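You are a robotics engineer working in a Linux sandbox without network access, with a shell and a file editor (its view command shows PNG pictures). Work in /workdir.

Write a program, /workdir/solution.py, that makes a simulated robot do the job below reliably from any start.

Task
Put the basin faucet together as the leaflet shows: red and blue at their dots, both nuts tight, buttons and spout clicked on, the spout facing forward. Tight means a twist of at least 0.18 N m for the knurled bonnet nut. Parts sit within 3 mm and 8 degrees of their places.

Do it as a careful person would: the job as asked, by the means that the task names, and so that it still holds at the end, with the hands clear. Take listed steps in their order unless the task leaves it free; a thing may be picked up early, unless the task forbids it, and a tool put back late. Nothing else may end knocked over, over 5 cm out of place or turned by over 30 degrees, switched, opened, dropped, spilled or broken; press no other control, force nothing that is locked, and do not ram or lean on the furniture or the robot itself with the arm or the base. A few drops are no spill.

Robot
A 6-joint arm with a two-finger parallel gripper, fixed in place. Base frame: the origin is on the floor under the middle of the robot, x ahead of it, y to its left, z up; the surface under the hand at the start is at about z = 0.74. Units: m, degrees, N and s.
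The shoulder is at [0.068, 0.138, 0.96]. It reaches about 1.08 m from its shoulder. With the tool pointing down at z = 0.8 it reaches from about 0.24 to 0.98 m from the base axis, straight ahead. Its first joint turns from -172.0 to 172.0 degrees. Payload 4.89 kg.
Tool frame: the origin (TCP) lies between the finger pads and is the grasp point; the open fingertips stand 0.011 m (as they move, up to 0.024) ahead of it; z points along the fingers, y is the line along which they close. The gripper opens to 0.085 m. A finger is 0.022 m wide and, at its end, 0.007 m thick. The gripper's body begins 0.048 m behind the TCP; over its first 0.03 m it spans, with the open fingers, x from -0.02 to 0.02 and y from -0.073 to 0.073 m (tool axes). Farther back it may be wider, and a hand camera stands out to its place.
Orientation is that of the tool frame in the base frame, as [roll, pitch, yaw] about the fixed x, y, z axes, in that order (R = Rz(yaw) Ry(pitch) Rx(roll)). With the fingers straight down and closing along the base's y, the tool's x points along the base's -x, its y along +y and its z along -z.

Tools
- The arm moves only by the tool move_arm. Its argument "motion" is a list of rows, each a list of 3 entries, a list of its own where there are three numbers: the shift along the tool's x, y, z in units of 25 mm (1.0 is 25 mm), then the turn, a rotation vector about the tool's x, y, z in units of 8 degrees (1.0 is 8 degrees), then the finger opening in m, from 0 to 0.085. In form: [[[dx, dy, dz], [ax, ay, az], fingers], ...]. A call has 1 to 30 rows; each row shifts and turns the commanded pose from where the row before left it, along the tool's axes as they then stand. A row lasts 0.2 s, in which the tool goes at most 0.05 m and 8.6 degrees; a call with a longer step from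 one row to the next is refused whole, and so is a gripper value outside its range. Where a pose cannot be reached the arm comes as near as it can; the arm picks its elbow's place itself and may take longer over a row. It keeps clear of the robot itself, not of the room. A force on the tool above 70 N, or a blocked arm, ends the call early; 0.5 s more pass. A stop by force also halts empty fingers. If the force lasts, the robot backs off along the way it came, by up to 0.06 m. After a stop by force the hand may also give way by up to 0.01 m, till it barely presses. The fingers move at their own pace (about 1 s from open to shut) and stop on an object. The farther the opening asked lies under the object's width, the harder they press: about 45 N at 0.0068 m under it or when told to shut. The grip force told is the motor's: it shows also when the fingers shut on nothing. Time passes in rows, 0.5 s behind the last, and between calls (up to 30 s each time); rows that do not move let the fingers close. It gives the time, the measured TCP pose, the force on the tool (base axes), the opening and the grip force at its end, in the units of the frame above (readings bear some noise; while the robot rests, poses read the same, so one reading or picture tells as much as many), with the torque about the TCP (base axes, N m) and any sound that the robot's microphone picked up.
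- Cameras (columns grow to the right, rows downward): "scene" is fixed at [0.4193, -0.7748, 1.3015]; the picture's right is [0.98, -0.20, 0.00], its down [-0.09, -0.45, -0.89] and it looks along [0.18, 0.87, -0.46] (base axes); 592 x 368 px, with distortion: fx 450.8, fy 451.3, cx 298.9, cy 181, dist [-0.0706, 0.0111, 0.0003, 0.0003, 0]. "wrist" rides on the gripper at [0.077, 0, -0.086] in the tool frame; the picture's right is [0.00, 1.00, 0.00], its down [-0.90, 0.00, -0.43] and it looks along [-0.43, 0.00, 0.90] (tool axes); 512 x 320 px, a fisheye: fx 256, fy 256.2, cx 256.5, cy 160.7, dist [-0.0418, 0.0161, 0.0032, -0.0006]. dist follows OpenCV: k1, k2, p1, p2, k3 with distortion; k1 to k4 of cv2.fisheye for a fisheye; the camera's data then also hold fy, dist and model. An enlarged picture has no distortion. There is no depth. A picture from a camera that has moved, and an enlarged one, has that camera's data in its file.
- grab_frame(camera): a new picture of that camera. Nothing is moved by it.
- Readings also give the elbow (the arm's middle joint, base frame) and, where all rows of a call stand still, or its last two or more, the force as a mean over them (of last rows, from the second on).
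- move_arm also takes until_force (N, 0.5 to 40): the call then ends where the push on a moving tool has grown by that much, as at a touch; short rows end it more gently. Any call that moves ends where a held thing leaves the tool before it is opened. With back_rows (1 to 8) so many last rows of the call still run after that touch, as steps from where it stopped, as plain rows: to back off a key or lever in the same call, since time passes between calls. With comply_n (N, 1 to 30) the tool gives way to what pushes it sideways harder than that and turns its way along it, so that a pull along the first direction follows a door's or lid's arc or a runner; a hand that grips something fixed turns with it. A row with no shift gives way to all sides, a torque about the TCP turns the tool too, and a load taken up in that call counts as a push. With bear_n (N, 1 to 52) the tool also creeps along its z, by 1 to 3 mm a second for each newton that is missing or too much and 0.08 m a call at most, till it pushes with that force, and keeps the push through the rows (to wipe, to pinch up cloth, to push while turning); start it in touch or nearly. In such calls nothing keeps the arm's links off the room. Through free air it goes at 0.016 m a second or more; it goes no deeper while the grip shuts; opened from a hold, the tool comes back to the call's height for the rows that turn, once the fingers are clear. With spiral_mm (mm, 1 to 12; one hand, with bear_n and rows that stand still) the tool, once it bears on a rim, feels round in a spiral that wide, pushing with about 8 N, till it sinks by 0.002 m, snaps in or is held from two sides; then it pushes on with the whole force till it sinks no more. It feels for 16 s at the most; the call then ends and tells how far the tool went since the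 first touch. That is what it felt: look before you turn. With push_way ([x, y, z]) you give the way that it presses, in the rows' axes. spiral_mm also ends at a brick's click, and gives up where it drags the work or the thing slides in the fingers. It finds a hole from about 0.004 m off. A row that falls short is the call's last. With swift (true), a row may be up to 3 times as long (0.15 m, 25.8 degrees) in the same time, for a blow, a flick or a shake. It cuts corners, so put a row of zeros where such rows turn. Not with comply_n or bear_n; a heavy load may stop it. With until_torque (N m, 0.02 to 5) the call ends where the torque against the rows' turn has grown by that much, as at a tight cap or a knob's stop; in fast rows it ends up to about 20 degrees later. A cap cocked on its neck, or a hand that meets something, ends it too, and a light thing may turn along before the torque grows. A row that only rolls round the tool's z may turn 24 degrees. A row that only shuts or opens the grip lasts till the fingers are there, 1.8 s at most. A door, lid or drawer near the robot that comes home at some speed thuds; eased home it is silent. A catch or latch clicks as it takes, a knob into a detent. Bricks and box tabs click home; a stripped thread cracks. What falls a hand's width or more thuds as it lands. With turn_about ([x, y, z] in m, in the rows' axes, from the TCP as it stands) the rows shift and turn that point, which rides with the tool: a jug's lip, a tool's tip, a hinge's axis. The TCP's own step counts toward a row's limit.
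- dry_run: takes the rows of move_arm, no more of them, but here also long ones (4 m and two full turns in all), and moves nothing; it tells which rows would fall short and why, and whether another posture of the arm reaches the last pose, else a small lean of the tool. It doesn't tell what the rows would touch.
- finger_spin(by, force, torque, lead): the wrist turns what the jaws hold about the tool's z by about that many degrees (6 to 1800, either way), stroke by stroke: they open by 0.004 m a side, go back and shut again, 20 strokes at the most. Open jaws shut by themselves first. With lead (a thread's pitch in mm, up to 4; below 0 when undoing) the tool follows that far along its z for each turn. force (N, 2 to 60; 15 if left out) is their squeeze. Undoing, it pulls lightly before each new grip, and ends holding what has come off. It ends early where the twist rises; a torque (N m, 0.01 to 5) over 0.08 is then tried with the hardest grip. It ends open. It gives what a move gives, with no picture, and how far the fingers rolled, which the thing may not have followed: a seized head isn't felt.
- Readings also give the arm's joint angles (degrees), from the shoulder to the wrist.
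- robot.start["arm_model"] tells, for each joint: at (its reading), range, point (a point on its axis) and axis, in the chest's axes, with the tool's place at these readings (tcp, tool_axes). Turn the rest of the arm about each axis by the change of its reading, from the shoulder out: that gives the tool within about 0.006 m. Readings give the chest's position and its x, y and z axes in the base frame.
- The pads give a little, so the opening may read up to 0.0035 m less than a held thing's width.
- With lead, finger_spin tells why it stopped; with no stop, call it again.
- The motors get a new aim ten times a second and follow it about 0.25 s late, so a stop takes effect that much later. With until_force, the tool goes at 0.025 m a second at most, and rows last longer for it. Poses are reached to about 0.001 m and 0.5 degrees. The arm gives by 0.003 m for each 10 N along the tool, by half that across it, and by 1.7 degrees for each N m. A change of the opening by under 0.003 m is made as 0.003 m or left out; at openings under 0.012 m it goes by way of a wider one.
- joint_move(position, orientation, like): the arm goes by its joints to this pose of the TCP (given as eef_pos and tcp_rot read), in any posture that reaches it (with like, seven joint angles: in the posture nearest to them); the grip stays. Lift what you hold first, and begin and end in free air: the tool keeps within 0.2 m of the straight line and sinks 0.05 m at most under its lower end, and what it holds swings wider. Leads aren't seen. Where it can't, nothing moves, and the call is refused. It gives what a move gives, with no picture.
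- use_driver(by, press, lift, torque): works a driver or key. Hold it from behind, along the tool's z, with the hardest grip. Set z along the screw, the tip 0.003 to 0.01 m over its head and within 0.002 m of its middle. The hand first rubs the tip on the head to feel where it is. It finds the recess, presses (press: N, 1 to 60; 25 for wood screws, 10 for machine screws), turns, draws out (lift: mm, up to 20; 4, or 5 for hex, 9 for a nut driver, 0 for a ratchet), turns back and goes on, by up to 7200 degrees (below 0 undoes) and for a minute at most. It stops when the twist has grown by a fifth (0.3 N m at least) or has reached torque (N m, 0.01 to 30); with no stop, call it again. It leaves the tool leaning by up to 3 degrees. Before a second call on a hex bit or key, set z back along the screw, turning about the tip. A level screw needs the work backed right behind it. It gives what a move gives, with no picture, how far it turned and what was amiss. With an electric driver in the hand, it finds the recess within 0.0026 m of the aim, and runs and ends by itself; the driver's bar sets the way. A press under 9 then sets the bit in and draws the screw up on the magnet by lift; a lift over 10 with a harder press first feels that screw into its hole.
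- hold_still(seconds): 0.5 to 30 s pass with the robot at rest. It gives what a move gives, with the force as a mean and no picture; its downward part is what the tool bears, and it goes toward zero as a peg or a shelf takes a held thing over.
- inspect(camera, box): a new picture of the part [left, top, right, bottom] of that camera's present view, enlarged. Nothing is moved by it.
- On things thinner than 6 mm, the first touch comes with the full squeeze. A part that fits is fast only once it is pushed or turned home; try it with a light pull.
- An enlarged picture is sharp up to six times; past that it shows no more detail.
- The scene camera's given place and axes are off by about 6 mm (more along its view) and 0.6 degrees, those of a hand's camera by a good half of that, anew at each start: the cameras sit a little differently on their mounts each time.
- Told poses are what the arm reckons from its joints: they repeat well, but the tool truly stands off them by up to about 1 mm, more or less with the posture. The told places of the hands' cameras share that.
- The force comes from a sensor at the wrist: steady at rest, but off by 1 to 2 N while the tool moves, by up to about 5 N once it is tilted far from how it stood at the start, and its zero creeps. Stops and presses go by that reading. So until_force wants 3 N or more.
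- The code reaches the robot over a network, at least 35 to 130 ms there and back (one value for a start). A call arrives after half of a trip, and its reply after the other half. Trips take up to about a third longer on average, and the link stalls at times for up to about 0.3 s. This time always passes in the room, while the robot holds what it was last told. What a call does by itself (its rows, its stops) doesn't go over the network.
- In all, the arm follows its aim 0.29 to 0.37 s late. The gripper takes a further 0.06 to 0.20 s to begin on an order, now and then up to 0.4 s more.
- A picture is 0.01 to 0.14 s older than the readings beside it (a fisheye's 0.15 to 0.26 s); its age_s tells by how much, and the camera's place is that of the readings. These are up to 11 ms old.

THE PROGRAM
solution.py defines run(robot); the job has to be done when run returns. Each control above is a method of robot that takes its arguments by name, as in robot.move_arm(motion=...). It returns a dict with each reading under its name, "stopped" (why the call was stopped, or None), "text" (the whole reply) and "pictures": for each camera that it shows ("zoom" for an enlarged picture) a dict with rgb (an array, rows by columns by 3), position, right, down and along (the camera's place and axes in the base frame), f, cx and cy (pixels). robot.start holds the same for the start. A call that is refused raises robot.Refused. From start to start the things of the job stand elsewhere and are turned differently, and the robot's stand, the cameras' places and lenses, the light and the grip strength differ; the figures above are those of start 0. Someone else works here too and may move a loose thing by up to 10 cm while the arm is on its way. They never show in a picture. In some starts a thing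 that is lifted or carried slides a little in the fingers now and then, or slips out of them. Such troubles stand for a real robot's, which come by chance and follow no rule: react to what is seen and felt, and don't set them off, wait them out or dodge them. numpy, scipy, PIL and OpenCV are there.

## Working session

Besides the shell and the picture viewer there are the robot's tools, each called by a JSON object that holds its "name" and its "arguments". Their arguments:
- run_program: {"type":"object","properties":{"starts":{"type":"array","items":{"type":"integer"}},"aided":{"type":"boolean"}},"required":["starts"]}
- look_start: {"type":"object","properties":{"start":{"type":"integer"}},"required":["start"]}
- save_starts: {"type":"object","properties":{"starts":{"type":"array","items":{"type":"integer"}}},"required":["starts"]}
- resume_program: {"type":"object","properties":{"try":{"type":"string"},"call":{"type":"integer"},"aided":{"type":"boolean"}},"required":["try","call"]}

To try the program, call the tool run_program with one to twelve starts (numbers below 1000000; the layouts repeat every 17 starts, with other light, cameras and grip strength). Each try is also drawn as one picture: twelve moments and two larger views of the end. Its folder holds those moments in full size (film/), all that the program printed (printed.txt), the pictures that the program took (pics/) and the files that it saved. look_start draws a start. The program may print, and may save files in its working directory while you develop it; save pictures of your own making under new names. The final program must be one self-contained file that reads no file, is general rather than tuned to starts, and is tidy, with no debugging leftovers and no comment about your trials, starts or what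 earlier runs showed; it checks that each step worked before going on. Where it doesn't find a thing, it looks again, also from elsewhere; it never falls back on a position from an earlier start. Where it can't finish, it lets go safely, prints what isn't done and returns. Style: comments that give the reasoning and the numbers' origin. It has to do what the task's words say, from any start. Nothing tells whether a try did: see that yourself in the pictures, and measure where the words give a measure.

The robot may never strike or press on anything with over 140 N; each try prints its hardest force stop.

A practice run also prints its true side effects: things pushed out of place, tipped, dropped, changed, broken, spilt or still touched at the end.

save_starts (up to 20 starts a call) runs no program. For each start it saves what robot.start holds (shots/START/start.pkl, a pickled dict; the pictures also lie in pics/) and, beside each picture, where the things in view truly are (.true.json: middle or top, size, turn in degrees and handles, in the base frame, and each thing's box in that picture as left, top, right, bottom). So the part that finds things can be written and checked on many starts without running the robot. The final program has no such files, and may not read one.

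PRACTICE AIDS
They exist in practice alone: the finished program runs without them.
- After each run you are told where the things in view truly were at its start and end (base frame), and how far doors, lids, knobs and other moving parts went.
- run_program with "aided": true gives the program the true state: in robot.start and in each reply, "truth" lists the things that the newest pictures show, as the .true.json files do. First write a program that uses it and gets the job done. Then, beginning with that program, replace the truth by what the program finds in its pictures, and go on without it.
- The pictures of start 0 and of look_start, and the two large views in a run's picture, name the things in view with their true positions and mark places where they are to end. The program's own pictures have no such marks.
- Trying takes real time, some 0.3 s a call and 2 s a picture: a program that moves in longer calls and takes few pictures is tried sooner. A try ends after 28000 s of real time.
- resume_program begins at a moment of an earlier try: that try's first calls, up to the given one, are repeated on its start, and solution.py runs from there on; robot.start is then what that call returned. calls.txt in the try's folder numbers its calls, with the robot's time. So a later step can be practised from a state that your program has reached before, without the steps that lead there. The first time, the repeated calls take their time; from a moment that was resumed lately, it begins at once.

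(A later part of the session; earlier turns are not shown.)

{"name": "run_program", "arguments": {"starts": [7,0,12,1], "aided": true}}

```text
start 7: the program ran to its end; ended at 1679 s after 744 calls; force stops 0; side effects: none; picture: runs/022_start7/film.png
truly, at the start (base frame, m): red valve cartridge middle [0.831, 0.28, 0.77], turned 151.0 degrees; chrome valve cover middle [0.167, 0.562, 0.76], turned 113.0 degrees; cross handle middle [0.395, 0.731, 0.748], turned -45.0 degrees; blue valve cartridge middle [0.413, 0.584, 0.77], turned -140.0 degrees; chrome valve cover middle [0.809, 0.16, 0.76], turned 43.0 degrees; cross handle middle [0.732, 0.469, 0.748], turned -40.0 degrees; black spout seal middle [0.881, 0.327, 0.744], turned 98.0 degrees; drain lift rod middle [0.506, 0.62, 0.793], turned -17.0 degrees; knurled bonnet nut middle [0.385, 0.523, 0.748], turned 30.0 degrees; red index button middle [0.463, 0.532, 0.746], turned 126.0 degrees; knurled bonnet nut middle [0.942, 0.391, 0.748], turned 57.0 degrees; blue index button middle [0.829, 0.394, 0.746], turned -141.0 degrees; faucet spout middle [0.66, 0.55, 0.753], turned -44.0 degrees
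truly, at the end (base frame, m): chrome valve cover middle [0.715, 0.349, 0.79], turned 57.0 degrees; cross handle middle [0.545, 0.453, 0.821], turned -31.0 degrees; chrome valve cover middle [0.546, 0.453, 0.79], turned 72.0 degrees; cross handle middle [0.715, 0.349, 0.821], turned -32.0 degrees; black spout seal middle [0.627, 0.395, 0.779], turned 106.0 degrees; drain lift rod middle [0.643, 0.423, 0.813], turned -121.0 degrees; red index button middle [0.545, 0.453, 0.835], turned 91.0 degrees; blue index button middle [0.715, 0.348, 0.835], turned -144.0 degrees; faucet spout middle [0.602, 0.354, 0.835], turned -31.0 degrees; spout rest middle [0.585, 0.596, 0.768], turned -17.0 degrees
feel:4,0.002 -> False held@[-0.11 -5.61 39.39] F[ 0.5  0.6 -1.6] w0.0228 g39.4  
1591.1 #699 p163 bear:26 ->  held@[-0.   -5.61 39.39] F[-7.1 -4.  25.6] w0.0228 g39.7  
1593.8 #700 p163 bear:38 ->  held@[ 0.03 -5.15 38.38] F[-7.  -3.2 38.1] w0.0228 g39.9  
1596.5 #701 p163 bear:46 ->  held@[ 0.13 -5.15 38.38] F[-9.2 -4.3 46.5] w0.0228 g40.3  
1599.1 #702 p163 bear:52 ->  held@[ 0.13 -5.05 38.38] F[-10.5  -5.   52.9] w0.0228 g39.9  
1601.8 #703 p163 bear:52 ->  held@[ 0.13 -5.05 38.28] F[-10.1  -5.2  52.6] w0.0228 g40.3  
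1604.5 #704 p163 bear:52 ->  held@[ 0.13 -5.05 38.28] F[-10.5  -5.1  52.9] w0.0228 g40.5  
1605.3 #705 p163 unload: ->  held@[ 0.08 -4.92 38.38] F[ 0.7  0.8 18.7] w0.0228 g40.9  
1611.1 #707 p163  feel:12 -> False tip 115.1 F[ 0.2 -0.3  0.4] w0.0412 g0.0  
            fit sits (0.703,<spout [601.14 353.16  90.59] up1.00 yaw-121 err[-0.9 -0.8 -4.4]>)
1624.2 #716 p166 sits:spout -> True [-0.15  0.08 -2.02  0.15  0.52  0.36]
The spout is on.
==== lift rod #716 cpu 150
            fit refit (0.833,<rod [505.6  619.7   52.14] up1.00 yaw-17 err[-0.4 -0.3 -0.9]>)
1633.9 #722 p168 confirm:lift rod -> True <rod [505.6  619.7   52.14] up1.00 yaw-17 err[-0.4 -0.3 -0.9]>
1633.9 #722 p168 plan:lift rod -> Plan(0.20 w0.032 work [ 0.    0.   88.22] z[ 0.  0. -1.]) 
            fit close_on (0.809,<rod [506.01 619.81  52.14] up1.00 yaw-17 err[ 0.  -0.2 -0.9]>)
1643.0 #726 p169  feel:7 -> False tip 76.3 F[ 0.3 -0.9  0.6] w0.0316 g0.0  
1645.0 #727 p169 close_on:lift rod ->  [-0.36  0.   88.32] axis[  0.    0.  -57.3] <rod [505.3  619.56  52.13] up1.00 yaw-17 err[-0.7 -0.4 -0.9]>
1648.3 #728 p169 feel:14 -> False held@[-219.73  122.89   60.79] F[ 0.2 -0.9 -1. ] w0.014 g36.0  
            fit check_held (0.827,<rod [643.32 422.14 105.6 ] up1.00 yaw-121 err[-1.7 -0.9 -1.4]>)
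            fit check_held (0.822,<rod [643.68 422.67 106.68] up1.00 yaw-121 err[-1.3 -0.3 -0.3]>)
1655.3 #731 p170 check_held: ->  [-0.18 -0.48 88.45] axis[ -0.94   0.14 -57.29] <rod [643.32 422.14 105.6 ] up1.00 yaw-121 err[-1.7 -0.9 -1.4]>
1661.4 #733 p170 feel:4,0.002 -> True held@[ 0.15 27.14 31.46] F[0.8 0.2 0.9] w0.014 g35.9  in row 18: the force on the tool changed b
1666.1 #735 p170  feel:12 -> False tip 145.9 F[ 0.8 -0.1 -0.3] w0.0324 g0.1  
            fit sits (0.822,<rod [641.81 422.81  71.79] up1.00 yaw-121 err[-1.2 -0.2 -1.2]>)
1679.0 #744 p173 sits:lift rod -> True [ 0.18  0.11 -0.82  2.23  1.46  0.11]
The lift rod is on.
END mounted 13 t 1679.0 calls 744 pics 173 cpu 154

start 0: the program ran to its end; ended at 895 s after 334 calls; force stops 0; side effects: none; picture: runs/022_start0/film.png
truly, at the start (base frame, m): red valve cartridge middle [0.763, 0.181, 0.77], turned -2.0 degrees; chrome valve cover middle [0.661, 0.695, 0.76], turned 68.0 degrees; cross handle middle [0.702, 0.522, 0.748], turned -14.0 degrees; blue valve cartridge middle [0.432, 0.444, 0.77], turned 22.0 degrees; chrome valve cover middle [0.837, -0.281, 0.76], turned 115.0 degrees; cross handle middle [0.774, -0.134, 0.748], turned 95.0 degrees; black spout seal middle [0.854, -0.131, 0.744], turned -157.0 degrees; drain lift rod middle [0.76, 0.459, 0.793], turned -65.0 degrees; knurled bonnet nut middle [0.49, 0.527, 0.748], turned 145.0 degrees; red index button middle [0.563, 0.43, 0.746], turned -32.0 degrees; knurled bonnet nut middle [0.724, -0.003, 0.748], turned 49.0 degrees; blue index button middle [0.812, 0.126, 0.746], turned 78.0 degrees; faucet spout middle [0.833, 0.315, 0.799], turned -169.0 degrees
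truly, at the end (base frame, m): red valve cartridge middle [0.634, 0.308, 0.805], turned 12.0 degrees; chrome valve cover middle [0.675, 0.111, 0.79], turned 19.0 degrees; cross handle middle [0.702, 0.522, 0.748], turned -14.0 degrees; blue valve cartridge middle [0.674, 0.111, 0.805], turned 11.0 degrees; chrome valve cover middle [0.635, 0.307, 0.79], turned 156.0 degrees; cross handle middle [0.634, 0.308, 0.821], turned 102.0 degrees; black spout seal middle [0.854, -0.131, 0.744], turned -157.0 degrees; drain lift rod middle [0.76, 0.459, 0.793], turned -65.0 degrees; red index button middle [0.563, 0.43, 0.746], turned -32.0 degrees; blue index button middle [0.812, 0.126, 0.746], turned 78.0 degrees; faucet spout middle [0.833, 0.315, 0.799], turned -169.0 degrees; spout rest middle [0.795, 0.383, 0.768], turned -65.0 degrees; leaflet middle [1.013, 0.223, 0.873], turned -80.0 degrees
r[ 0.3  0.9 -0.3]>)
 841.5 #308 p79 confirm:hot handle -> True <handle [ 774.33 -133.11    7.7 ] up1.00 yaw5 err[ 0.3  0.9 -0.3]>
 841.5 #308 p79 plan:hot handle -> Plan(0.21 w0.075 work [ 0.   0.  21.5] z[ 0.  0. -1.]) 
            fit close_on (0.709,<handle [ 774.45 -133.67    7.7 ] up1.00 yaw5 err[ 0.4  0.3 -0.3]>)
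 850.0 #312 p80  feel:7 -> False tip 7.5 F[0.1 0.1 0.4] w0.0751 g0.0  
 852.3 #313 p80 close_on:hot handle ->  [-0.31  0.   22.3 ] axis[  0.    0.  -57.3] <handle [ 774.33 -133.11    7.7 ] up1.00 yaw5 err[ 0.3  0.9 -0.3]>
 855.7 #314 p80 feel:14 -> False held@[359.97  49.53  48.7 ] F[-0.3  0.1 -1.2] w0.0568 g43.3  
            fit check_held (0.788,<handle [634.71 308.05 112.6 ] up1.00 yaw11 err[-0.3  1.   0.6]>)
            fit check_held (0.798,<handle [634.64 308.44 113.02] up1.00 yaw11 err[-0.4  1.4  1. ]>)
 862.8 #317 p81 check_held: ->  [ 0.27 -0.06 21.69] axis[ -2.25   0.03 -57.26] <handle [634.71 308.05 112.6 ] up1.00 yaw11 err[-0.3  1.   0.6]>
 868.0 #319 p81 feel:4,0.002 -> True held@[-100.61    0.54   89.41] F[-0.1  0.9 -0.2] w0.0568 g43.3  in row 10: the force on the tool changed b
 869.0 #320 p81 feel:15 -> False held@[-100.28    0.2    89.71] F[-0.6  2.1  0. ] w0.0568 g43.7  
            !! move_arm None stopped in row 10: it sank and bears again, or is held from two sides; the commanded pose is now the measured one
 872.8 #321 p81 bear:10 ->  held@[-100.77   -0.21   73.51] F[ 0.4 -0.1  1.4] w0.0568 g43.5  in row 10: it sank and bears again, or is 
 873.8 #322 p81 unload: ->  held@[-100.75   -0.31   73.51] F[-0.1 -0.2  0.5] w0.0568 g43.4  
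 875.2 #323 p81 feel:4,0.002 -> True held@[-100.79   -0.31   73.51] F[ 0.1 -0.3  0.3] w0.0568 g43.5  in row 2: the force on the tool changed by
 880.3 #325 p81  feel:12 -> False tip 129.9 F[ 0.   0.1 -0.6] w0.0747 g0.0  
            fit sits (0.705,<handle [634.57 308.29  80.18] up1.00 yaw-168 err[ 0.6  0.3 -0.8]>)
 894.4 #334 p84 sits:hot handle -> True [-0.11 -0.55 -0.32 -0.48 -0.66  0.47]
The hot handle is on.
==== cold handle #334 cpu 114
The cold handle: there is no place to look from.
The cold handle: there is no place to look from.
The cold handle: there is no place to look from.
The cold handle: there is no place to look from.
The cold handle: there is no place to look from.
The cold handle: there is no place to look from.
Stopped: the cold handle could not be put on. Not done: spout, lift rod, hot button, cold button, seal, cold handle
END mounted 7 t 894.4 calls 334 pics 84 cpu 114

start 12: the program ran to its end; ended at 1569 s after 659 calls; force stops 0; side effects: none; picture: runs/022_start12/film.png
truly, at the start (base frame, m): red valve cartridge middle [0.53, 0.654, 0.77], turned -174.0 degrees; chrome valve cover middle [0.048, 0.485, 0.76], turned -62.0 degrees; cross handle middle [0.072, 0.617, 0.748], turned 165.0 degrees; blue valve cartridge middle [0.193, 0.549, 0.77], turned -105.0 degrees; chrome valve cover middle [0.63, 0.69, 0.76], turned -134.0 degrees; cross handle middle [0.723, 0.679, 0.748], turned -143.0 degrees; black spout seal middle [0.645, 0.388, 0.744], turned -7.0 degrees; drain lift rod middle [0.216, 0.714, 0.793], turned 7.0 degrees; knurled bonnet nut middle [0.188, 0.435, 0.748], turned -150.0 degrees; red index button middle [0.198, 0.491, 0.746], turned 149.0 degrees; knurled bonnet nut middle [0.808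, 0.546, 0.748], turned 164.0 degrees; blue index button middle [0.643, 0.535, 0.746], turned -4.0 degrees; faucet spout middle [0.262, 0.666, 0.796], turned 30.0 degrees
truly, at the end (base frame, m): chrome valve cover middle [0.529, 0.518, 0.79], turned -103.0 degrees; cross handle middle [0.528, 0.519, 0.821], turned 82.0 degrees; chrome valve cover middle [0.33, 0.545, 0.79], turned -113.0 degrees; cross handle middle [0.33, 0.546, 0.821], turned -98.0 degrees; black spout seal middle [0.428, 0.526, 0.779], turned 38.0 degrees; drain lift rod middle [0.216, 0.714, 0.793], turned 7.0 degrees; red index button middle [0.33, 0.546, 0.835], turned 141.0 degrees; blue index button middle [0.528, 0.519, 0.835], turned 18.0 degrees; faucet spout middle [0.262, 0.666, 0.796], turned 30.0 degrees; spout rest middle [0.301, 0.723, 0.768], turned 6.0 degrees
            !! move_arm None stopped in row 1: the held thing left the tool; the commanded pose is now the measured one
1458.9 #604 p141 unload: ->  tip 50.8 F[-0.6  0.9 -1.1] w0.0211 g0.1  
1462.3 #605 p141 feel:12 -> False tip 99.6 F[-0.6  0.5 -0.7] w0.0211 g0.1  
            fit sits (0.85,<seal [427.96 528.11  36.09] up1.00 yaw-98 err[-0.   2.1 -2.9]>)
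1476.8 #614 p144 sits:seal -> False [-1.12  0.4  -2.91  0.4  -0.05 -0.06]
The seal: it does not sit right.
            fit refit (0.864,<seal [427.5  527.61  36.03] up1.00 yaw-98 err[-0.5  1.6 -3. ]>)
1487.3 #620 p146 confirm:seal -> True <seal [427.5  527.61  36.03] up1.00 yaw-98 err[-0.5  1.6 -3. ]>
1487.3 #620 p146 plan:seal -> Plan(1.54 w0.024 work [ 0.    0.   31.84] z[ 0.  0. -1.]) 
1497.9 #623 p146 feel:5,0.003 -> True tip 43.0 F[-0.2 -0.1  0.5] w0.0207 g0.0  in row 18: the force on the tool changed b
1500.7 #624 p146 bear:26 ->  tip 42.8 F[-5.9 -5.3 26.8] w0.0218 g2.3  
1503.5 #625 p146 bear:26 ->  tip 42.8 F[-6.  -5.1 26.4] w0.0218 g2.1  
1504.5 #626 p146 unload: ->  tip 42.9 F[-0.3  0.8  8. ] w0.0207 g0.0  
1507.9 #627 p146 feel:12 -> False tip 88.9 F[-0.2 -0.1 -1.6] w0.0207 g0.0  
            fit sits (0.884,<seal [427.77 527.95  36.15] up1.00 yaw-98 err[-0.2  2.  -2.9]>)
1522.6 #636 p149 sits:seal -> False [-0.94  0.16 -2.85 -0.72 -0.01 -0.04]
The seal: it does not sit right.
            fit refit (0.844,<seal [428.42 527.57  35.47] up1.00 yaw-98 err[ 0.4  1.6 -3.5]>)
1533.1 #642 p151 confirm:seal -> True <seal [428.42 527.57  35.47] up1.00 yaw-98 err[ 0.4  1.6 -3.5]>
1533.1 #642 p151 plan:seal -> Plan(1.54 w0.024 work [ 0.    0.   31.84] z[ 0.  0. -1.]) 
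1543.8 #645 p151 feel:5,0.003 -> True tip 43.0 F[-0.7  0.   0.3] w0.0218 g0.0  in row 18: the force on the tool changed b
1546.6 #646 p151 bear:26 ->  tip 42.9 F[-5.3 -4.2 24.7] w0.0221 g4.7  
1549.3 #647 p151 bear:26 ->  tip 42.9 F[-5.8 -4.7 26.9] w0.0221 g5.4  
1550.3 #648 p151 unload: ->  tip 43.0 F[-0.2  1.6  6.6] w0.0207 g0.9  
            !! move_arm None stopped in row 3: the held thing left the tool; the commanded pose is now the measured one
1554.6 #650 p151 feel:12 -> False tip 92.7 F[-0.7  0.3 -1.3] w0.0207 g0.2  
            fit sits (0.894,<seal [428.11 527.99  35.94] up1.00 yaw-98 err[ 0.1  2.  -3.1]>)
1569.3 #659 p154 sits:seal -> False [-1.02  0.56 -3.06  0.27  0.01 -0.03]
The seal: it does not sit right.
Stopped: the seal could not be put on. Not done: spout, lift rod, seal
END mounted 10 t 1569.3 calls 659 pics 154 cpu 153

start 1: the program ran to its end; ended at 1857 s after 941 calls; force stops 0; side effects: none; picture: runs/022_start1/film.png
truly, at the start (base frame, m): red valve cartridge middle [0.465, 0.527, 0.77], turned 21.0 degrees; chrome valve cover middle [0.314, 0.857, 0.76], turned 149.0 degrees; cross handle middle [0.371, 0.429, 0.748], turned -3.0 degrees; blue valve cartridge middle [0.241, 0.566, 0.77], turned -153.0 degrees; chrome valve cover middle [0.745, 0.634, 0.76], turned 161.0 degrees; cross handle middle [0.813, 0.458, 0.748], turned 50.0 degrees; black spout seal middle [0.667, 0.484, 0.744], turned -124.0 degrees; drain lift rod middle [0.404, 0.798, 0.793], turned -5.0 degrees; knurled bonnet nut middle [0.187, 0.701, 0.748], turned 145.0 degrees; red index button middle [0.403, 0.55, 0.746], turned 152.0 degrees; knurled bonnet nut middle [0.922, 0.597, 0.748], turned -37.0 degrees; blue index button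 middle [0.798, 0.551, 0.746], turned 16.0 degrees; faucet spout middle [0.443, 0.863, 0.758], turned 70.0 degrees
truly, at the end (base frame, m): chrome valve cover middle [0.458, 0.621, 0.79], turned 137.0 degrees; cross handle middle [0.654, 0.58, 0.821], turned -12.0 degrees; chrome valve cover middle [0.655, 0.58, 0.79], turned 151.0 degrees; cross handle middle [0.458, 0.621, 0.821], turned 77.0 degrees; black spout seal middle [0.566, 0.414, 0.756], turned -75.0 degrees; drain lift rod middle [0.404, 0.798, 0.793], turned -5.0 degrees; red index button middle [0.458, 0.622, 0.835], turned 170.0 degrees; blue index button middle [0.654, 0.58, 0.835], turned 35.0 degrees; faucet spout middle [0.443, 0.863, 0.758], turned 70.0 degrees
seal: it is nowhere to be seen.
1628.8 #788 p209 search:seal ->  <seal [573.74 418.59   4.  ] up1.00 yaw0 err[  7.7   4.6 -12. ]>
            fit refit (0.212,<seal [573.16 417.76   4.  ] up1.00 yaw0 err[  7.2   3.8 -12. ]>)
            fit refit (0.401,<seal [557.43 412.29   4.  ] up1.00 yaw-0 err[ -8.6  -1.7 -12. ]>)
1637.8 #794 p211 confirm:seal -> False <seal [573.74 418.59   4.  ] up1.00 yaw0 err[  7.7   4.6 -12. ]>
1687.0 #830 p223 search:seal ->  <seal [573.44 415.14   4.  ] up1.00 yaw-0 err[  7.4   1.1 -12. ]>
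            fit refit (0.373,<seal [574.02 417.67   4.  ] up1.00 yaw0 err[  8.    3.7 -12. ]>)
            fit refit (0.374,<seal [574.15 418.2    4.  ] up1.00 yaw0 err[  8.2   4.2 -12. ]>)
1696.6 #836 p225 confirm:seal -> False <seal [573.44 415.14   4.  ] up1.00 yaw-0 err[  7.4   1.1 -12. ]>
1722.0 #851 p230 search:seal ->  <seal [574.81 419.18   4.  ] up1.00 yaw0 err[  8.8   5.2 -12. ]>
            fit refit (0.28,<seal [576.07 419.24   4.  ] up1.00 yaw0 err[ 10.1   5.2 -12. ]>)
            fit refit (0.277,<seal [577.23 414.94   4.  ] up1.00 yaw0 err[ 11.2   0.9 -12. ]>)
1730.3 #857 p232 confirm:seal -> False <seal [574.81 419.18   4.  ] up1.00 yaw0 err[  8.8   5.2 -12. ]>
The seal: it is nowhere to be seen.
1754.8 #872 p237 search:seal ->  <seal [575.23 419.27   4.  ] up1.00 yaw0 err[  9.2   5.3 -12. ]>
            fit refit (0.255,<seal [576.12 418.87   4.  ] up1.00 yaw0 err[ 10.1   4.9 -12. ]>)
            fit refit (0.255,<seal [576.09 419.26   4.  ] up1.00 yaw-0 err[ 10.1   5.3 -12. ]>)
1764.0 #878 p239 confirm:seal -> False <seal [575.23 419.27   4.  ] up1.00 yaw0 err[  9.2   5.3 -12. ]>
1812.7 #914 p251 search:seal ->  <seal [573.45 415.98   4.  ] up1.00 yaw-0 err[  7.5   2.  -12. ]>
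            fit refit (0.375,<seal [573.96 418.1    4.  ] up1.00 yaw0 err[  8.    4.1 -12. ]>)
            fit refit (0.376,<seal [574.12 418.35   4.  ] up1.00 yaw0 err[  8.1   4.4 -12. ]>)
1822.3 #920 p253 confirm:seal -> False <seal [573.45 415.98   4.  ] up1.00 yaw-0 err[  7.5   2.  -12. ]>
1846.3 #935 p258 search:seal ->  <seal [292.03 303.24   4.  ] up1.00 yaw-0 err[-274.  -110.8  -12. ]>
            fit refit (0.031,<seal [292.31 301.39   4.  ] up1.00 yaw-0 err[-273.7 -112.6  -12. ]>)
1856.7 #941 p260 confirm:seal -> False <seal [292.03 303.24   4.  ] up1.00 yaw-0 err[-274.  -110.8  -12. ]>
The seal: it is nowhere to be seen.
Stopped: the seal could not be put on. Not done: spout, lift rod, seal
END mounted 10 t 1856.7 calls 941 pics 260 cpu 140
```

View /workdir/runs/022_start7/film.png

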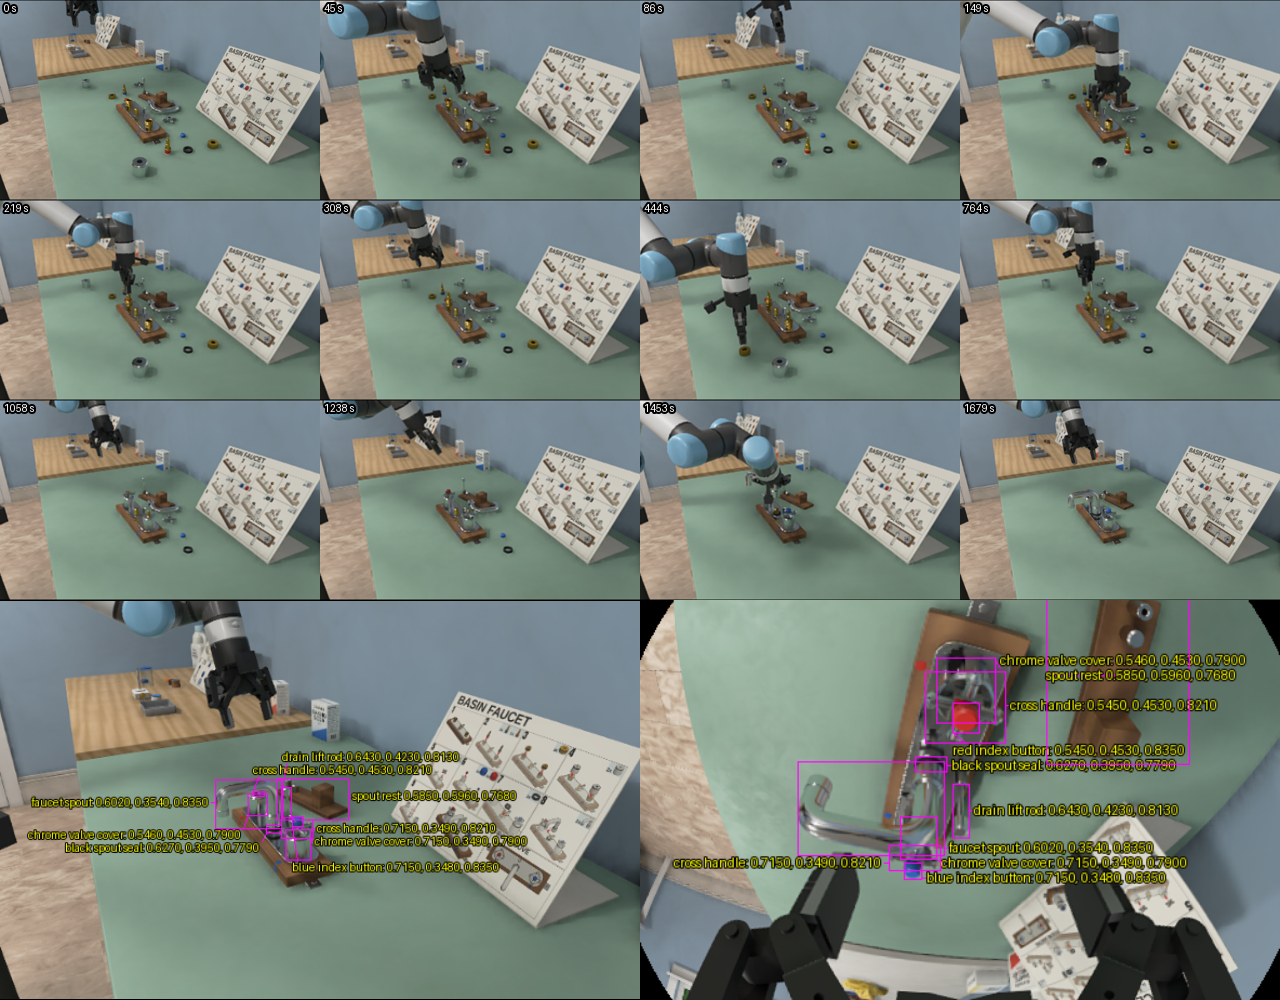

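```bash
cd /workdir; for s in 7 0 12 1; do echo "--- $s"; grep -E "find_base|gauge|^The .*: |!!" runs/022_start$s/printed.txt | cut -c1-150 | uniq | head -24; done; sed -n '/==== spout/,/==== lift/p' runs/022_start7/printed.txt | cut -c1-170 | head -30
```

```text
--- 7
  67.0 #43 p14 find_base: ->  [629.57 400.13 -31.45] mount [-1.41 -0.04 -0.84  3.14  3.14  1.43]
 165.6 #85 p28 gauge: ->  [629.6  400.06 -31.51] mount [-1.58  0.64 -2.17  7.63  2.28 -0.48]
            !! move_arm None stopped in row 10: it sank and bears again, or is held from two sides; the commanded pose is now the measured one
            !! move_arm None stopped in row 7: the held thing left the tool; the commanded pose is now the measured one
The cold cartridge: it slipped out of the fingers.
            !! move_arm None stopped in row 10: it sank and bears again, or is held from two sides; the commanded pose is now the measured one
The hot handle: it does not go on.
            !! move_arm None stopped in row 15: the held thing left the tool; the commanded pose is now the measured one
The hot handle: it slipped out of the fingers.
            !! move_arm None stopped in row 10: it sank and bears again, or is held from two sides; the commanded pose is now the measured one
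The hot button: it is no longer where it was seen.
            !! move_arm snap None
            !! move_arm None stopped in row 10: it sank and bears again, or is held from two sides; the commanded pose is now the measured one
            !! move_arm snap None
            !! move_arm None stopped in row 1: the held thing left the tool; the commanded pose is now the measured one
            !! move_arm snap None
The spout: it does not sit right.
--- 0
  66.7 #42 p14 find_base: ->  [654.34 209.78 -78.44] mount [-1.05  0.25  7.01  5.38  0.96  2.19]
 172.4 #87 p29 gauge: ->  [654.33 209.77 -78.56] mount [-0.68  0.85  5.37  9.51 -0.38  5.03]
            !! move_arm None stopped in row 10: it sank and bears again, or is held from two sides; the commanded pose is now the measured one
The cold handle: there is no place to look from.
--- 12
  66.3 #42 p14 find_base: ->  [428.38 533.14  -7.73] mount [-1.72 -1.86 -5.75  3.8  -4.23 -0.48]
 164.5 #81 p27 gauge: ->  [428.25 532.99  -7.78] mount [-1.84 -0.9  -7.25 10.94 -2.98 -0.87]
            !! move_arm None stopped in row 10: it sank and bears again, or is held from two sides; the commanded pose is now the measured one
The cold cover: it is no longer where it was seen.
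            !! move_arm snap None
The hot button: it does not sit right.
            !! move_arm snap None
            !! move_arm None stopped in row 1: the held thing left the tool; the commanded pose is now the measured one
The seal: it does not sit right.
            !! move_arm None stopped in row 1: the held thing left the tool; the commanded pose is now the measured one
The seal: it does not sit right.
            !! move_arm None stopped in row 3: the held thing left the tool; the commanded pose is now the measured one
The seal: it does not sit right.
--- 1
  68.2 #43 p14 find_base: ->  [556.55 600.66 -12.13] mount [ 0.5  -0.81  5.99  3.88  7.07 -3.68]
 158.6 #83 p27 gauge: ->  [556.4  600.71 -12.11] mount [ 0.62  0.43  4.87 12.55  7.87 -6.1 ]
            !! move_arm None stopped in row 10: it sank and bears again, or is held from two sides; the commanded pose is now the measured one
            !! move_arm snap None
The seal: it does not sit right.
The seal: it is nowhere to be seen.
==== spout #601 cpu 132
            fit refit (0.684,<spout [657.89 550.74  10.33] up-0.06 yaw47 err[-2.1  0.7 -2.7]>)
1427.8 #619 p144 confirm:spout -> True <spout [657.89 550.74  10.33] up-0.06 yaw47 err[-2.1  0.7 -2.7]>
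1427.8 #619 p144 plan:spout -> Plan(3.46 w0.041 other [ 0.   16.26 55.42] z[-0.   -0.79 -0.61]) 
            fit close_on (0.725,<spout [658.34 551.47  10.33] up-0.06 yaw47 err[-1.7  1.5 -2.7]>)
1440.2 #623 p145  feel:7 -> False tip 5.2 F[ 0.5  0.9 -0.8] w0.0412 g0.1  
1442.2 #624 p145 close_on:spout ->  [34.31 -0.   47.32] axis[-45.46   0.   -34.88] <spout [657.29 550.24  10.38] up-0.05 yaw48 err[-2.7  0.2 -2.6]>
1446.4 #625 p145 feel:14 -> False held@[-95.6  107.7   60.71] F[-0.2  0.2 -3.3] w0.0228 g39.2  
            fit check_held (0.365,<spout [584.   371.01 123.87] up1.00 yaw-151 err[-2.   2.  -3.1]>)
            fit check_held (0.493,<spout [584.54 370.08 124.31] up1.00 yaw-151 err[-1.5  1.1 -2.7]>)
1455.2 #629 p146 check_held: ->  [33.53  0.04 46.79] axis[-44.69  -0.13 -35.87] <spout [584.54 370.08 124.31] up1.00 yaw-151 err[-1.5  1.1 -2.7]>
1461.6 #631 p146 feel:4,0.002 -> True held@[ 0.34 -5.73 43.73] F[-0.8  2.1 -0.2] w0.0228 g39.2  in row 16: the force on the tool changed b
1466.1 #633 p146  feel:12 -> False tip 107.4 F[-0.7  2.2 -1.2] w0.0412 g0.0  
            fit refit (0.553,<spout [582.76 368.49  91.26] up1.00 yaw-149 err[ 0.8  1.5 -0.7]>)
1496.1 #651 p152  find_spout: -> (0.545,<spout [586.31 369.73  84.71] up1.00 yaw-149 err[ 4.3  2.7 -7.3]>) 
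1496.1 #651 p152 confirm:spout -> True <spout [582.76 368.49  91.26] up1.00 yaw-149 err[ 0.8  1.5 -0.7]>
1496.1 #651 p152 plan:spout -> Plan(0.21 w0.041 work [ 0.    0.   59.89] z[ 0.  0. -1.]) 
            fit close_on (0.673,<spout [585.08 367.31  91.26] up1.00 yaw-149 err[ 3.1  0.3 -0.7]>)
1513.0 #655 p153  feel:7 -> False tip 79.2 F[ 0.4 -0.1  0.4] w0.0408 g0.0  
1515.0 #656 p153 close_on:spout ->  [ 0.29  0.   59.13] axis[  0.    0.  -57.3] <spout [582.51 368.95  91.18] up1.00 yaw-149 err[ 0.5  2.  -0.8]>
1516.3 #657 p153 feel:4,0.002 -> True held@[-0.21 -6.48 42.51] F[0.4 0.2 0.4] w0.0228 g43.0  in row 2: the force on the tool changed by
1520.4 #659 p153 bear:26 ->  held@[-0.   -4.97 40.72] F[-3.2 -1.1 24.7] w0.0228 g43.5  
            !! move_arm snap None
1523.1 #660 p153 bear:38 ->  held@[-0.04 -3.03 40.13] F[-1.7  2.5 38.7] w0.0228 g43.7 CLICKED 
1525.8 #661 p153 bear:38 ->  held@[-0.04 -3.03 40.13] F[-1.8  2.4 36.6] w0.0228 g44.0 CLICKED 
1526.6 #662 p153 unload: ->  held@[-0.14 -3.03 40.13] F[ 4.5  5.1 14.2] w0.0228 g43.8 CLICKED 
1531.5 #664 p153  feel:12 -> False tip 118.8 F[ 0.6 -0.3  0.2] w0.0412 g0.0 CLICKED 
            fit sits (0.713,<spout [602.11 355.    90.63] up1.00 yaw-121 err[ 0.1  1.  -4.4]>)
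1545.4 #673 p156 sits:spout -> False [-1.19 -0.61 -2.97 -0.37 -0.65  0.46]
The spout: it does not sit right.
```

```bash
cd /workdir; sed -n '/==== hot handle/,/==== cold handle/p' runs/022_start7/printed.txt | cut -c1-140 | grep -v "plan:\|unload\|feel:15\|!!" | head -44; echo; sed -n '/==== seal/,$p' runs/022_start1/printed.txt | cut -c1-150 | head -22
```

```text
==== hot handle #335 cpu 84
            fit refit (0.69,<handle [394.2  729.87   7.7 ] up1.00 yaw45 err[-0.8 -1.1 -0.3]>)
 889.3 #341 p86 confirm:hot handle -> True <handle [394.2  729.87   7.7 ] up1.00 yaw45 err[-0.8 -1.1 -0.3]>
            fit close_on (0.739,<handle [394.88 730.13   7.7 ] up1.00 yaw45 err[-0.1 -0.9 -0.3]>)
 897.2 #345 p87  feel:7 -> False tip 7.0 F[-0.5 -0.4  0.8] w0.0748 g0.0  
 899.2 #346 p87 close_on:hot handle ->  [-0.05  0.   22.  ] axis[  0.    0.  -57.3] <handle [394.05 730.05   7.7 ] up1.00 yaw45 err[-0.9 -0.
 902.5 #347 p87 feel:14 -> False held@[-373.42  158.25   48.7 ] F[ 0.5 -0.3 -0.2] w0.0568 g38.5  
            fit check_held (0.774,<handle [544.6  452.41 111.92] up1.00 yaw58 err[-1.4 -0.6  0.9]>)
            fit check_held (0.786,<handle [544.4  452.09 112.43] up1.00 yaw58 err[-1.6 -0.9  1.4]>)
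 908.3 #350 p88 check_held: ->  [ 0.26  0.14 21.47] axis[ -2.15  -0.04 -57.26] <handle [544.6  452.41 111.92] up1.00 yaw58 err[-1.4 -0.6  0.
 914.8 #352 p88 feel:4,0.002 -> True held@[-100.48   -0.08   78.64] F[ 0.1 -0.3  1.2] w0.0568 g38.7  in row 16: the force on the tool change
 921.6 #354 p88 bear:10 ->  held@[-99.68   0.44  78.14] F[-1.2  0.   0.2] w0.0568 g38.9  in row 10: it sank and bears again, or is 
 923.6 #356 p88 feel:4,0.002 -> True held@[-99.68   0.44  78.14] F[-0.4 -0.1  0.4] w0.0568 g38.6  in row 3: the force on the tool changed by
 929.3 #358 p88 bear:10 ->  held@[-99.87  -0.46  78.15] F[0.1 0.  1.2] w0.0568 g38.3  in row 10: it sank and bears again, or is 
 931.5 #360 p88 feel:4,0.002 -> True held@[-99.87  -0.46  78.05] F[ 0.  -0.1  1. ] w0.0568 g38.7  in row 4: the force on the tool changed by
 938.1 #362 p88 bear:10 ->  held@[-100.63    0.26   78.14] F[ 0.1 -0.4  0.5] w0.0568 g38.5  in row 10: it sank and bears again, or is 
 940.1 #364 p88 feel:4,0.002 -> True held@[-100.58    0.17   78.14] F[-0.3 -0.4  0.6] w0.0568 g38.8  in row 3: the force on the tool changed
 945.0 #366 p88 bear:10 ->  held@[-100.39   -0.16   78.16] F[ 0.1 -0.1  1.2] w0.0568 g38.9  in row 10: it sank and bears again, or is 
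 947.1 #368 p88 feel:4,0.002 -> True held@[-100.42   -0.29   78.06] F[-0.9 -0.3  0.3] w0.0568 g38.0  in row 3: the force on the tool changed
 953.7 #370 p88 bear:10 ->  held@[-99.97   0.29  77.75] F[-0.4 -1.2  1.2] w0.0568 g38.7  in row 10: it sank and bears again, or is 
 955.7 #372 p88 feel:4,0.002 -> True held@[-99.92   0.2   77.75] F[-0.3 -0.4  1.4] w0.0568 g38.8  in row 3: the force on the tool changed by
 965.9 #374 p88 bear:10 ->  held@[-99.96   0.29  77.35] F[-0.9  0.2  1.7] w0.0568 g38.9  in row 10: it sank and bears again, or is 
The hot handle: it does not go on.
 970.9 #377 p88  feel:14 -> False held@[-100.32    0.16  128.35] F[ 0.4 -0.3  0.2] w0.0568 g38.5  
The hot handle: it slipped out of the fingers.
 980.4 #381 p88  feel:12 -> False tip 86.3 F[-0.2 -0.3  0.2] w0.0752 g0.1  
1005.5 #396 p93 search:hot handle ->  <handle [473.91 287.39   7.7 ] up1.00 yaw51 err[-0.1 -0.6 -0.3]>
            fit refit (0.693,<handle [472.8  287.88   7.7 ] up1.00 yaw50 err[-1.2 -0.1 -0.3]>)
1019.2 #402 p95 confirm:hot handle -> True <handle [472.8  287.88   7.7 ] up1.00 yaw50 err[-1.2 -0.1 -0.3]>
            fit close_on (0.713,<handle [473.55 287.25   7.7 ] up1.00 yaw50 err[-0.5 -0.7 -0.3]>)
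1027.2 #406 p96  feel:7 -> False tip 7.1 F[0.2 0.6 0.7] w0.0752 g0.1  
1029.2 #407 p96 close_on:hot handle ->  [-0.23  0.   21.9 ] axis[  0.    0.  -57.3] <handle [472.76 287.87   7.7 ] up1.00 yaw50 err[-1.2 -0.
1032.5 #408 p96 feel:14 -> False held@[ -75.32 -177.64   49.9 ] F[-0.4 -0.2 -0.4] w0.0568 g38.7  
            fit check_held (0.803,<handle [544.68 452.69 112.58] up1.00 yaw59 err[-0.3  0.7  0.6]>)
            fit check_held (0.813,<handle [544.26 452.97 113.22] up1.00 yaw59 err[-0.7  1.   1.2]>)
1037.1 #411 p97 check_held: ->  [-0.35  0.12 20.92] axis[ -1.76  -0.01 -57.27] <handle [544.68 452.69 112.58] up1.00 yaw59 err[-0.3  0.7  0.
1043.8 #413 p97 feel:4,0.002 -> True held@[-100.39    0.27   73.7 ] F[0.1 0.3 0.6] w0.0568 g38.3  in row 17: the force on the tool changed b
1048.3 #415 p97  feel:12 -> False tip 128.9 F[ 0.2 -0.5  0.3] w0.0748 g0.1  
            fit sits (0.731,<handle [544.22 452.41  79.92] up1.00 yaw-121 err[-0.8 -0.6 -1.1]>)
1062.1 #424 p100 sits:hot handle -> True [ 0.12 -0.23 -0.58 -0.6  -1.03  0.55]
The hot handle is on.
==== cold handle #424 cpu 99

==== seal #479 cpu 93
            fit refit (0.697,<seal [666.2  483.13   4.  ] up1.00 yaw0 err[-0.8 -0.9 -0. ]>)
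1158.0 #485 p113 confirm:seal -> True <seal [666.2  483.13   4.  ] up1.00 yaw0 err[-0.8 -0.9 -0. ]>
1158.0 #485 p113 plan:seal -> Plan(0.62 w0.049 work [ 0.    0.   24.82] z[ 0.  0. -1.]) 
            fit close_on (0.857,<seal [666.98 483.44   4.  ] up1.00 yaw0 err[-0.  -0.6 -0. ]>)
1172.7 #489 p114  feel:7 -> False tip 4.0 F[-0.1 -0.4  0.3] w0.0491 g0.1  
1174.2 #490 p114 close_on:seal ->  [ 0.42  0.   25.3 ] axis[  0.    0.  -57.3] <seal [666.12 483.17   4.  ] up1.00 yaw0 err[-0.9 -0.8  0. ]>
1177.5 #491 p114 feel:14 -> False held@[131.58 -92.19  49.5 ] F[-0.5 -1.  -0.2] w0.0248 g1.7  
            fit check_held (0.556,<seal [555.46 596.07  75.83] up1.00 yaw18 err[-0.5  0.1 -0.2]>)
            fit check_held (0.639,<seal [555.9  598.05  73.71] up1.00 yaw18 err[-0.1  2.1 -2.3]>)
1182.5 #494 p115 check_held: ->  [-2.46  0.06 27.58] axis[ -3.26   0.   -57.21] <seal [555.9  598.05  73.71] up1.00 yaw18 err[-0.1  2.1 -2.3]>
1185.9 #496 p115 feel:4,0.002 -> False held@[ 0.23 -6.19 60.19] F[-0.6 -0.4 -0.1] w0.0248 g1.9  
1191.4 #499 p115  feel:12 -> False tip 115.6 F[-1.   0.1 -0.2] w0.0488 g0.0  
1191.4 #499 p115 plan:seal -> Plan(1.53 w0.024 work [ 0.    0.   31.84] z[ 0.  0. -1.]) 
1200.3 #502 p115 feel:5,0.003 -> False tip 39.7 F[-1.3 -0.4 -0.2] w0.0209 g0.0  
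1203.0 #503 p115 bear:26 ->  tip 34.8 F[-3.8 -4.6 26.9] w0.0212 g1.8  
1205.7 #504 p115 bear:26 ->  tip 34.7 F[-4.  -4.6 26.8] w0.0212 g2.0  
1206.6 #505 p115 unload: ->  tip 34.8 F[-0.8 -1.7 11.7] w0.0209 g0.0  
1209.9 #506 p115 feel:12 -> False tip 78.5 F[-1.1 -0.2 -0.4] w0.0209 g0.1  
            fit sits (0.0898,<seal [554.73 595.06  35.83] up1.00 yaw-102 err[ -1.3  -0.9 -40.2]>)
1224.4 #515 p118 sits:seal -> False [-0.19 -0.56 -3.17 -1.63  0.95 -0.02]
The seal: it does not sit right.
```

```bash
cd /workdir; for s in 7 0 12 1; do echo "--- $s"; grep -E "====|feel:4,0.002|bear:10" runs/022_start$s/printed.txt | sed -E 's/ *[0-9.]+ #[0-9]+ p[0-9]+ +//; s/ F\[.*//; s/ #.*//; s/feel:4,0.002 -> (True|False) held@/f/; s/bear:10 ->  held@/S/; s/ +/ /g' | tr '\n' ' ' | sed 's/====/\n/g' | cut -c1-230; echo; done
```

```text
--- 7

 hot cartridge f[-99.54 0.64 53.39] S[-101.79 -0.36 43.51] f[-101.34 -0.33 43.42] 
 cold cartridge f[99.41 0.15 51.41] S[99.3 1.61 41.5 ] f[99.25 1.61 41.41] 
 hot nut f[ 140.64 -176.22 0.59] f[-100.14 0.36 49.76] 
 cold nut f[100.47 0.34 75.44] S[99.54 0.27 47.44] f[99.54 0.27 47.44] 
 hot cover f[-99.89 0.62 30.83] 
 cold cover f[100.59 0.25 34.4 ] S[100.81 1.13 27.7 ] f[100.8 1.2 27.7] 
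 hot handle f[-100.48 -0.08 78.64] S[-99.68 0.44 78.14] f[-99.68 0.44 78.14] S[-99.87 -0.46 78.15] f[-99.87 -0.46 78.05] S[-100.63 0.26 78.14] f[-100.58 0.17 78.14] S[-100.39 -0.16 78.16] f[-100.42 -0.29 78.06] S[-99.97 0.29 77.75
 cold handle f[99.37 0. 89.12] S[98.26 0.58 73.44] f[98.48 0.6 73.74] 
 hot button f[-99.74 -0.26 91.17] 
 cold button f[100.51 -0.19 93.57] S[100.43 -0.68 91.16] f[100.32 -0.51 91.06] 
 seal f[ 0.02 -5.61 61.07] 
 spout f[ 0.34 -5.73 43.73] f[-0.21 -6.48 42.51] f[-0.11 -5.61 39.39] 
 lift rod f[ 0.15 27.14 31.46] 

--- 0

 hot cartridge f[-100. 0.13 51.83] S[-101.4 -0.79 41.23] f[-101.41 -0.91 41.23] 
 cold cartridge f[99.52 0.4 51.75] S[99.04 -0.81 42.35] f[99.19 -0.79 42.25] 
 hot nut f[-99.95 -0.04 50.24] 
 cold nut f[100.65 0.17 49.72] 
 hot cover f[-99.44 -0.12 30.96] 
 cold cover f[-372.94 -46.78 0.31] f[100.1 1.06 30.81] 
 hot handle f[-100.61 0.54 89.41] S[-100.77 -0.21 73.51] f[-100.79 -0.31 73.51] 
 cold handle 

--- 12

 hot cartridge f[-99.39 0.2 54.87] S[-101.2 0.11 44.56] f[-100.89 0.06 44.56] 
 cold cartridge f[99.1 -0.04 51.54] S[100.75 0.45 44.06] f[100.67 0.31 43.96] 
 hot nut f[-99.89 -0.4 49.89] 
 cold nut f[ 348.1 -214.69 0.58] f[100.93 0.08 53.75] S[100.72 0.04 48.66] f[100.72 0.04 48.66] 
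 hot cover f[-99.27 0.5 60.18] S[-98.73 -0.28 29.49] f[-98.73 -0.28 29.49] 
 cold cover f[101.08 0.09 31.59] 
 hot handle f[ 100.32 -170.93 0.66] f[-100.19 -0.23 73.76] 
 cold handle f[100.21 -0.01 74. ] 
 hot button f[-99.35 0.12 91.05] 
 cold button f[100.59 0.17 91.45] 
 seal f[ 0. -5.89 60. ] 

--- 1

 hot cartridge f[-99.91 -0.43 52.75] S[-100.91 0.51 45.24] f[-100.97 0.59 45.24] 
 cold cartridge f[100.23 -0.22 51.78] S[99.36 0.89 44.06] f[99.35 0.84 44.06] 
 hot nut f[-99.35 0.37 50.22] 
 cold nut f[ 199.29 -223.59 1.04] f[99.6 0.58 75.53] S[99.78 1.5 49.62] f[99.78 1.5 49.62] 
 hot cover f[-99.98 1.61 35.58] S[-99.84 -0.36 30.2 ] f[-99.8 -0.3 30.2] 
 cold cover f[ 194.72 -220.04 -0.56] f[101.02 -0.29 30.79] 
 hot handle f[-100.23 -0.65 89.36] S[-100.08 -0.13 73.67] f[-100.18 -0.19 73.67] 
 cold handle f[100.12 -0.67 73.85] 
 hot button f[-100.21 0.24 93.68] S[-100.93 1.15 90.87] f[-100.91 1.06 90.87] 
 cold button f[ 207.5 -217.96 0.42] f[99.94 -0.29 90.86] 
 seal f[ 0.23 -6.19 60.19] 
```

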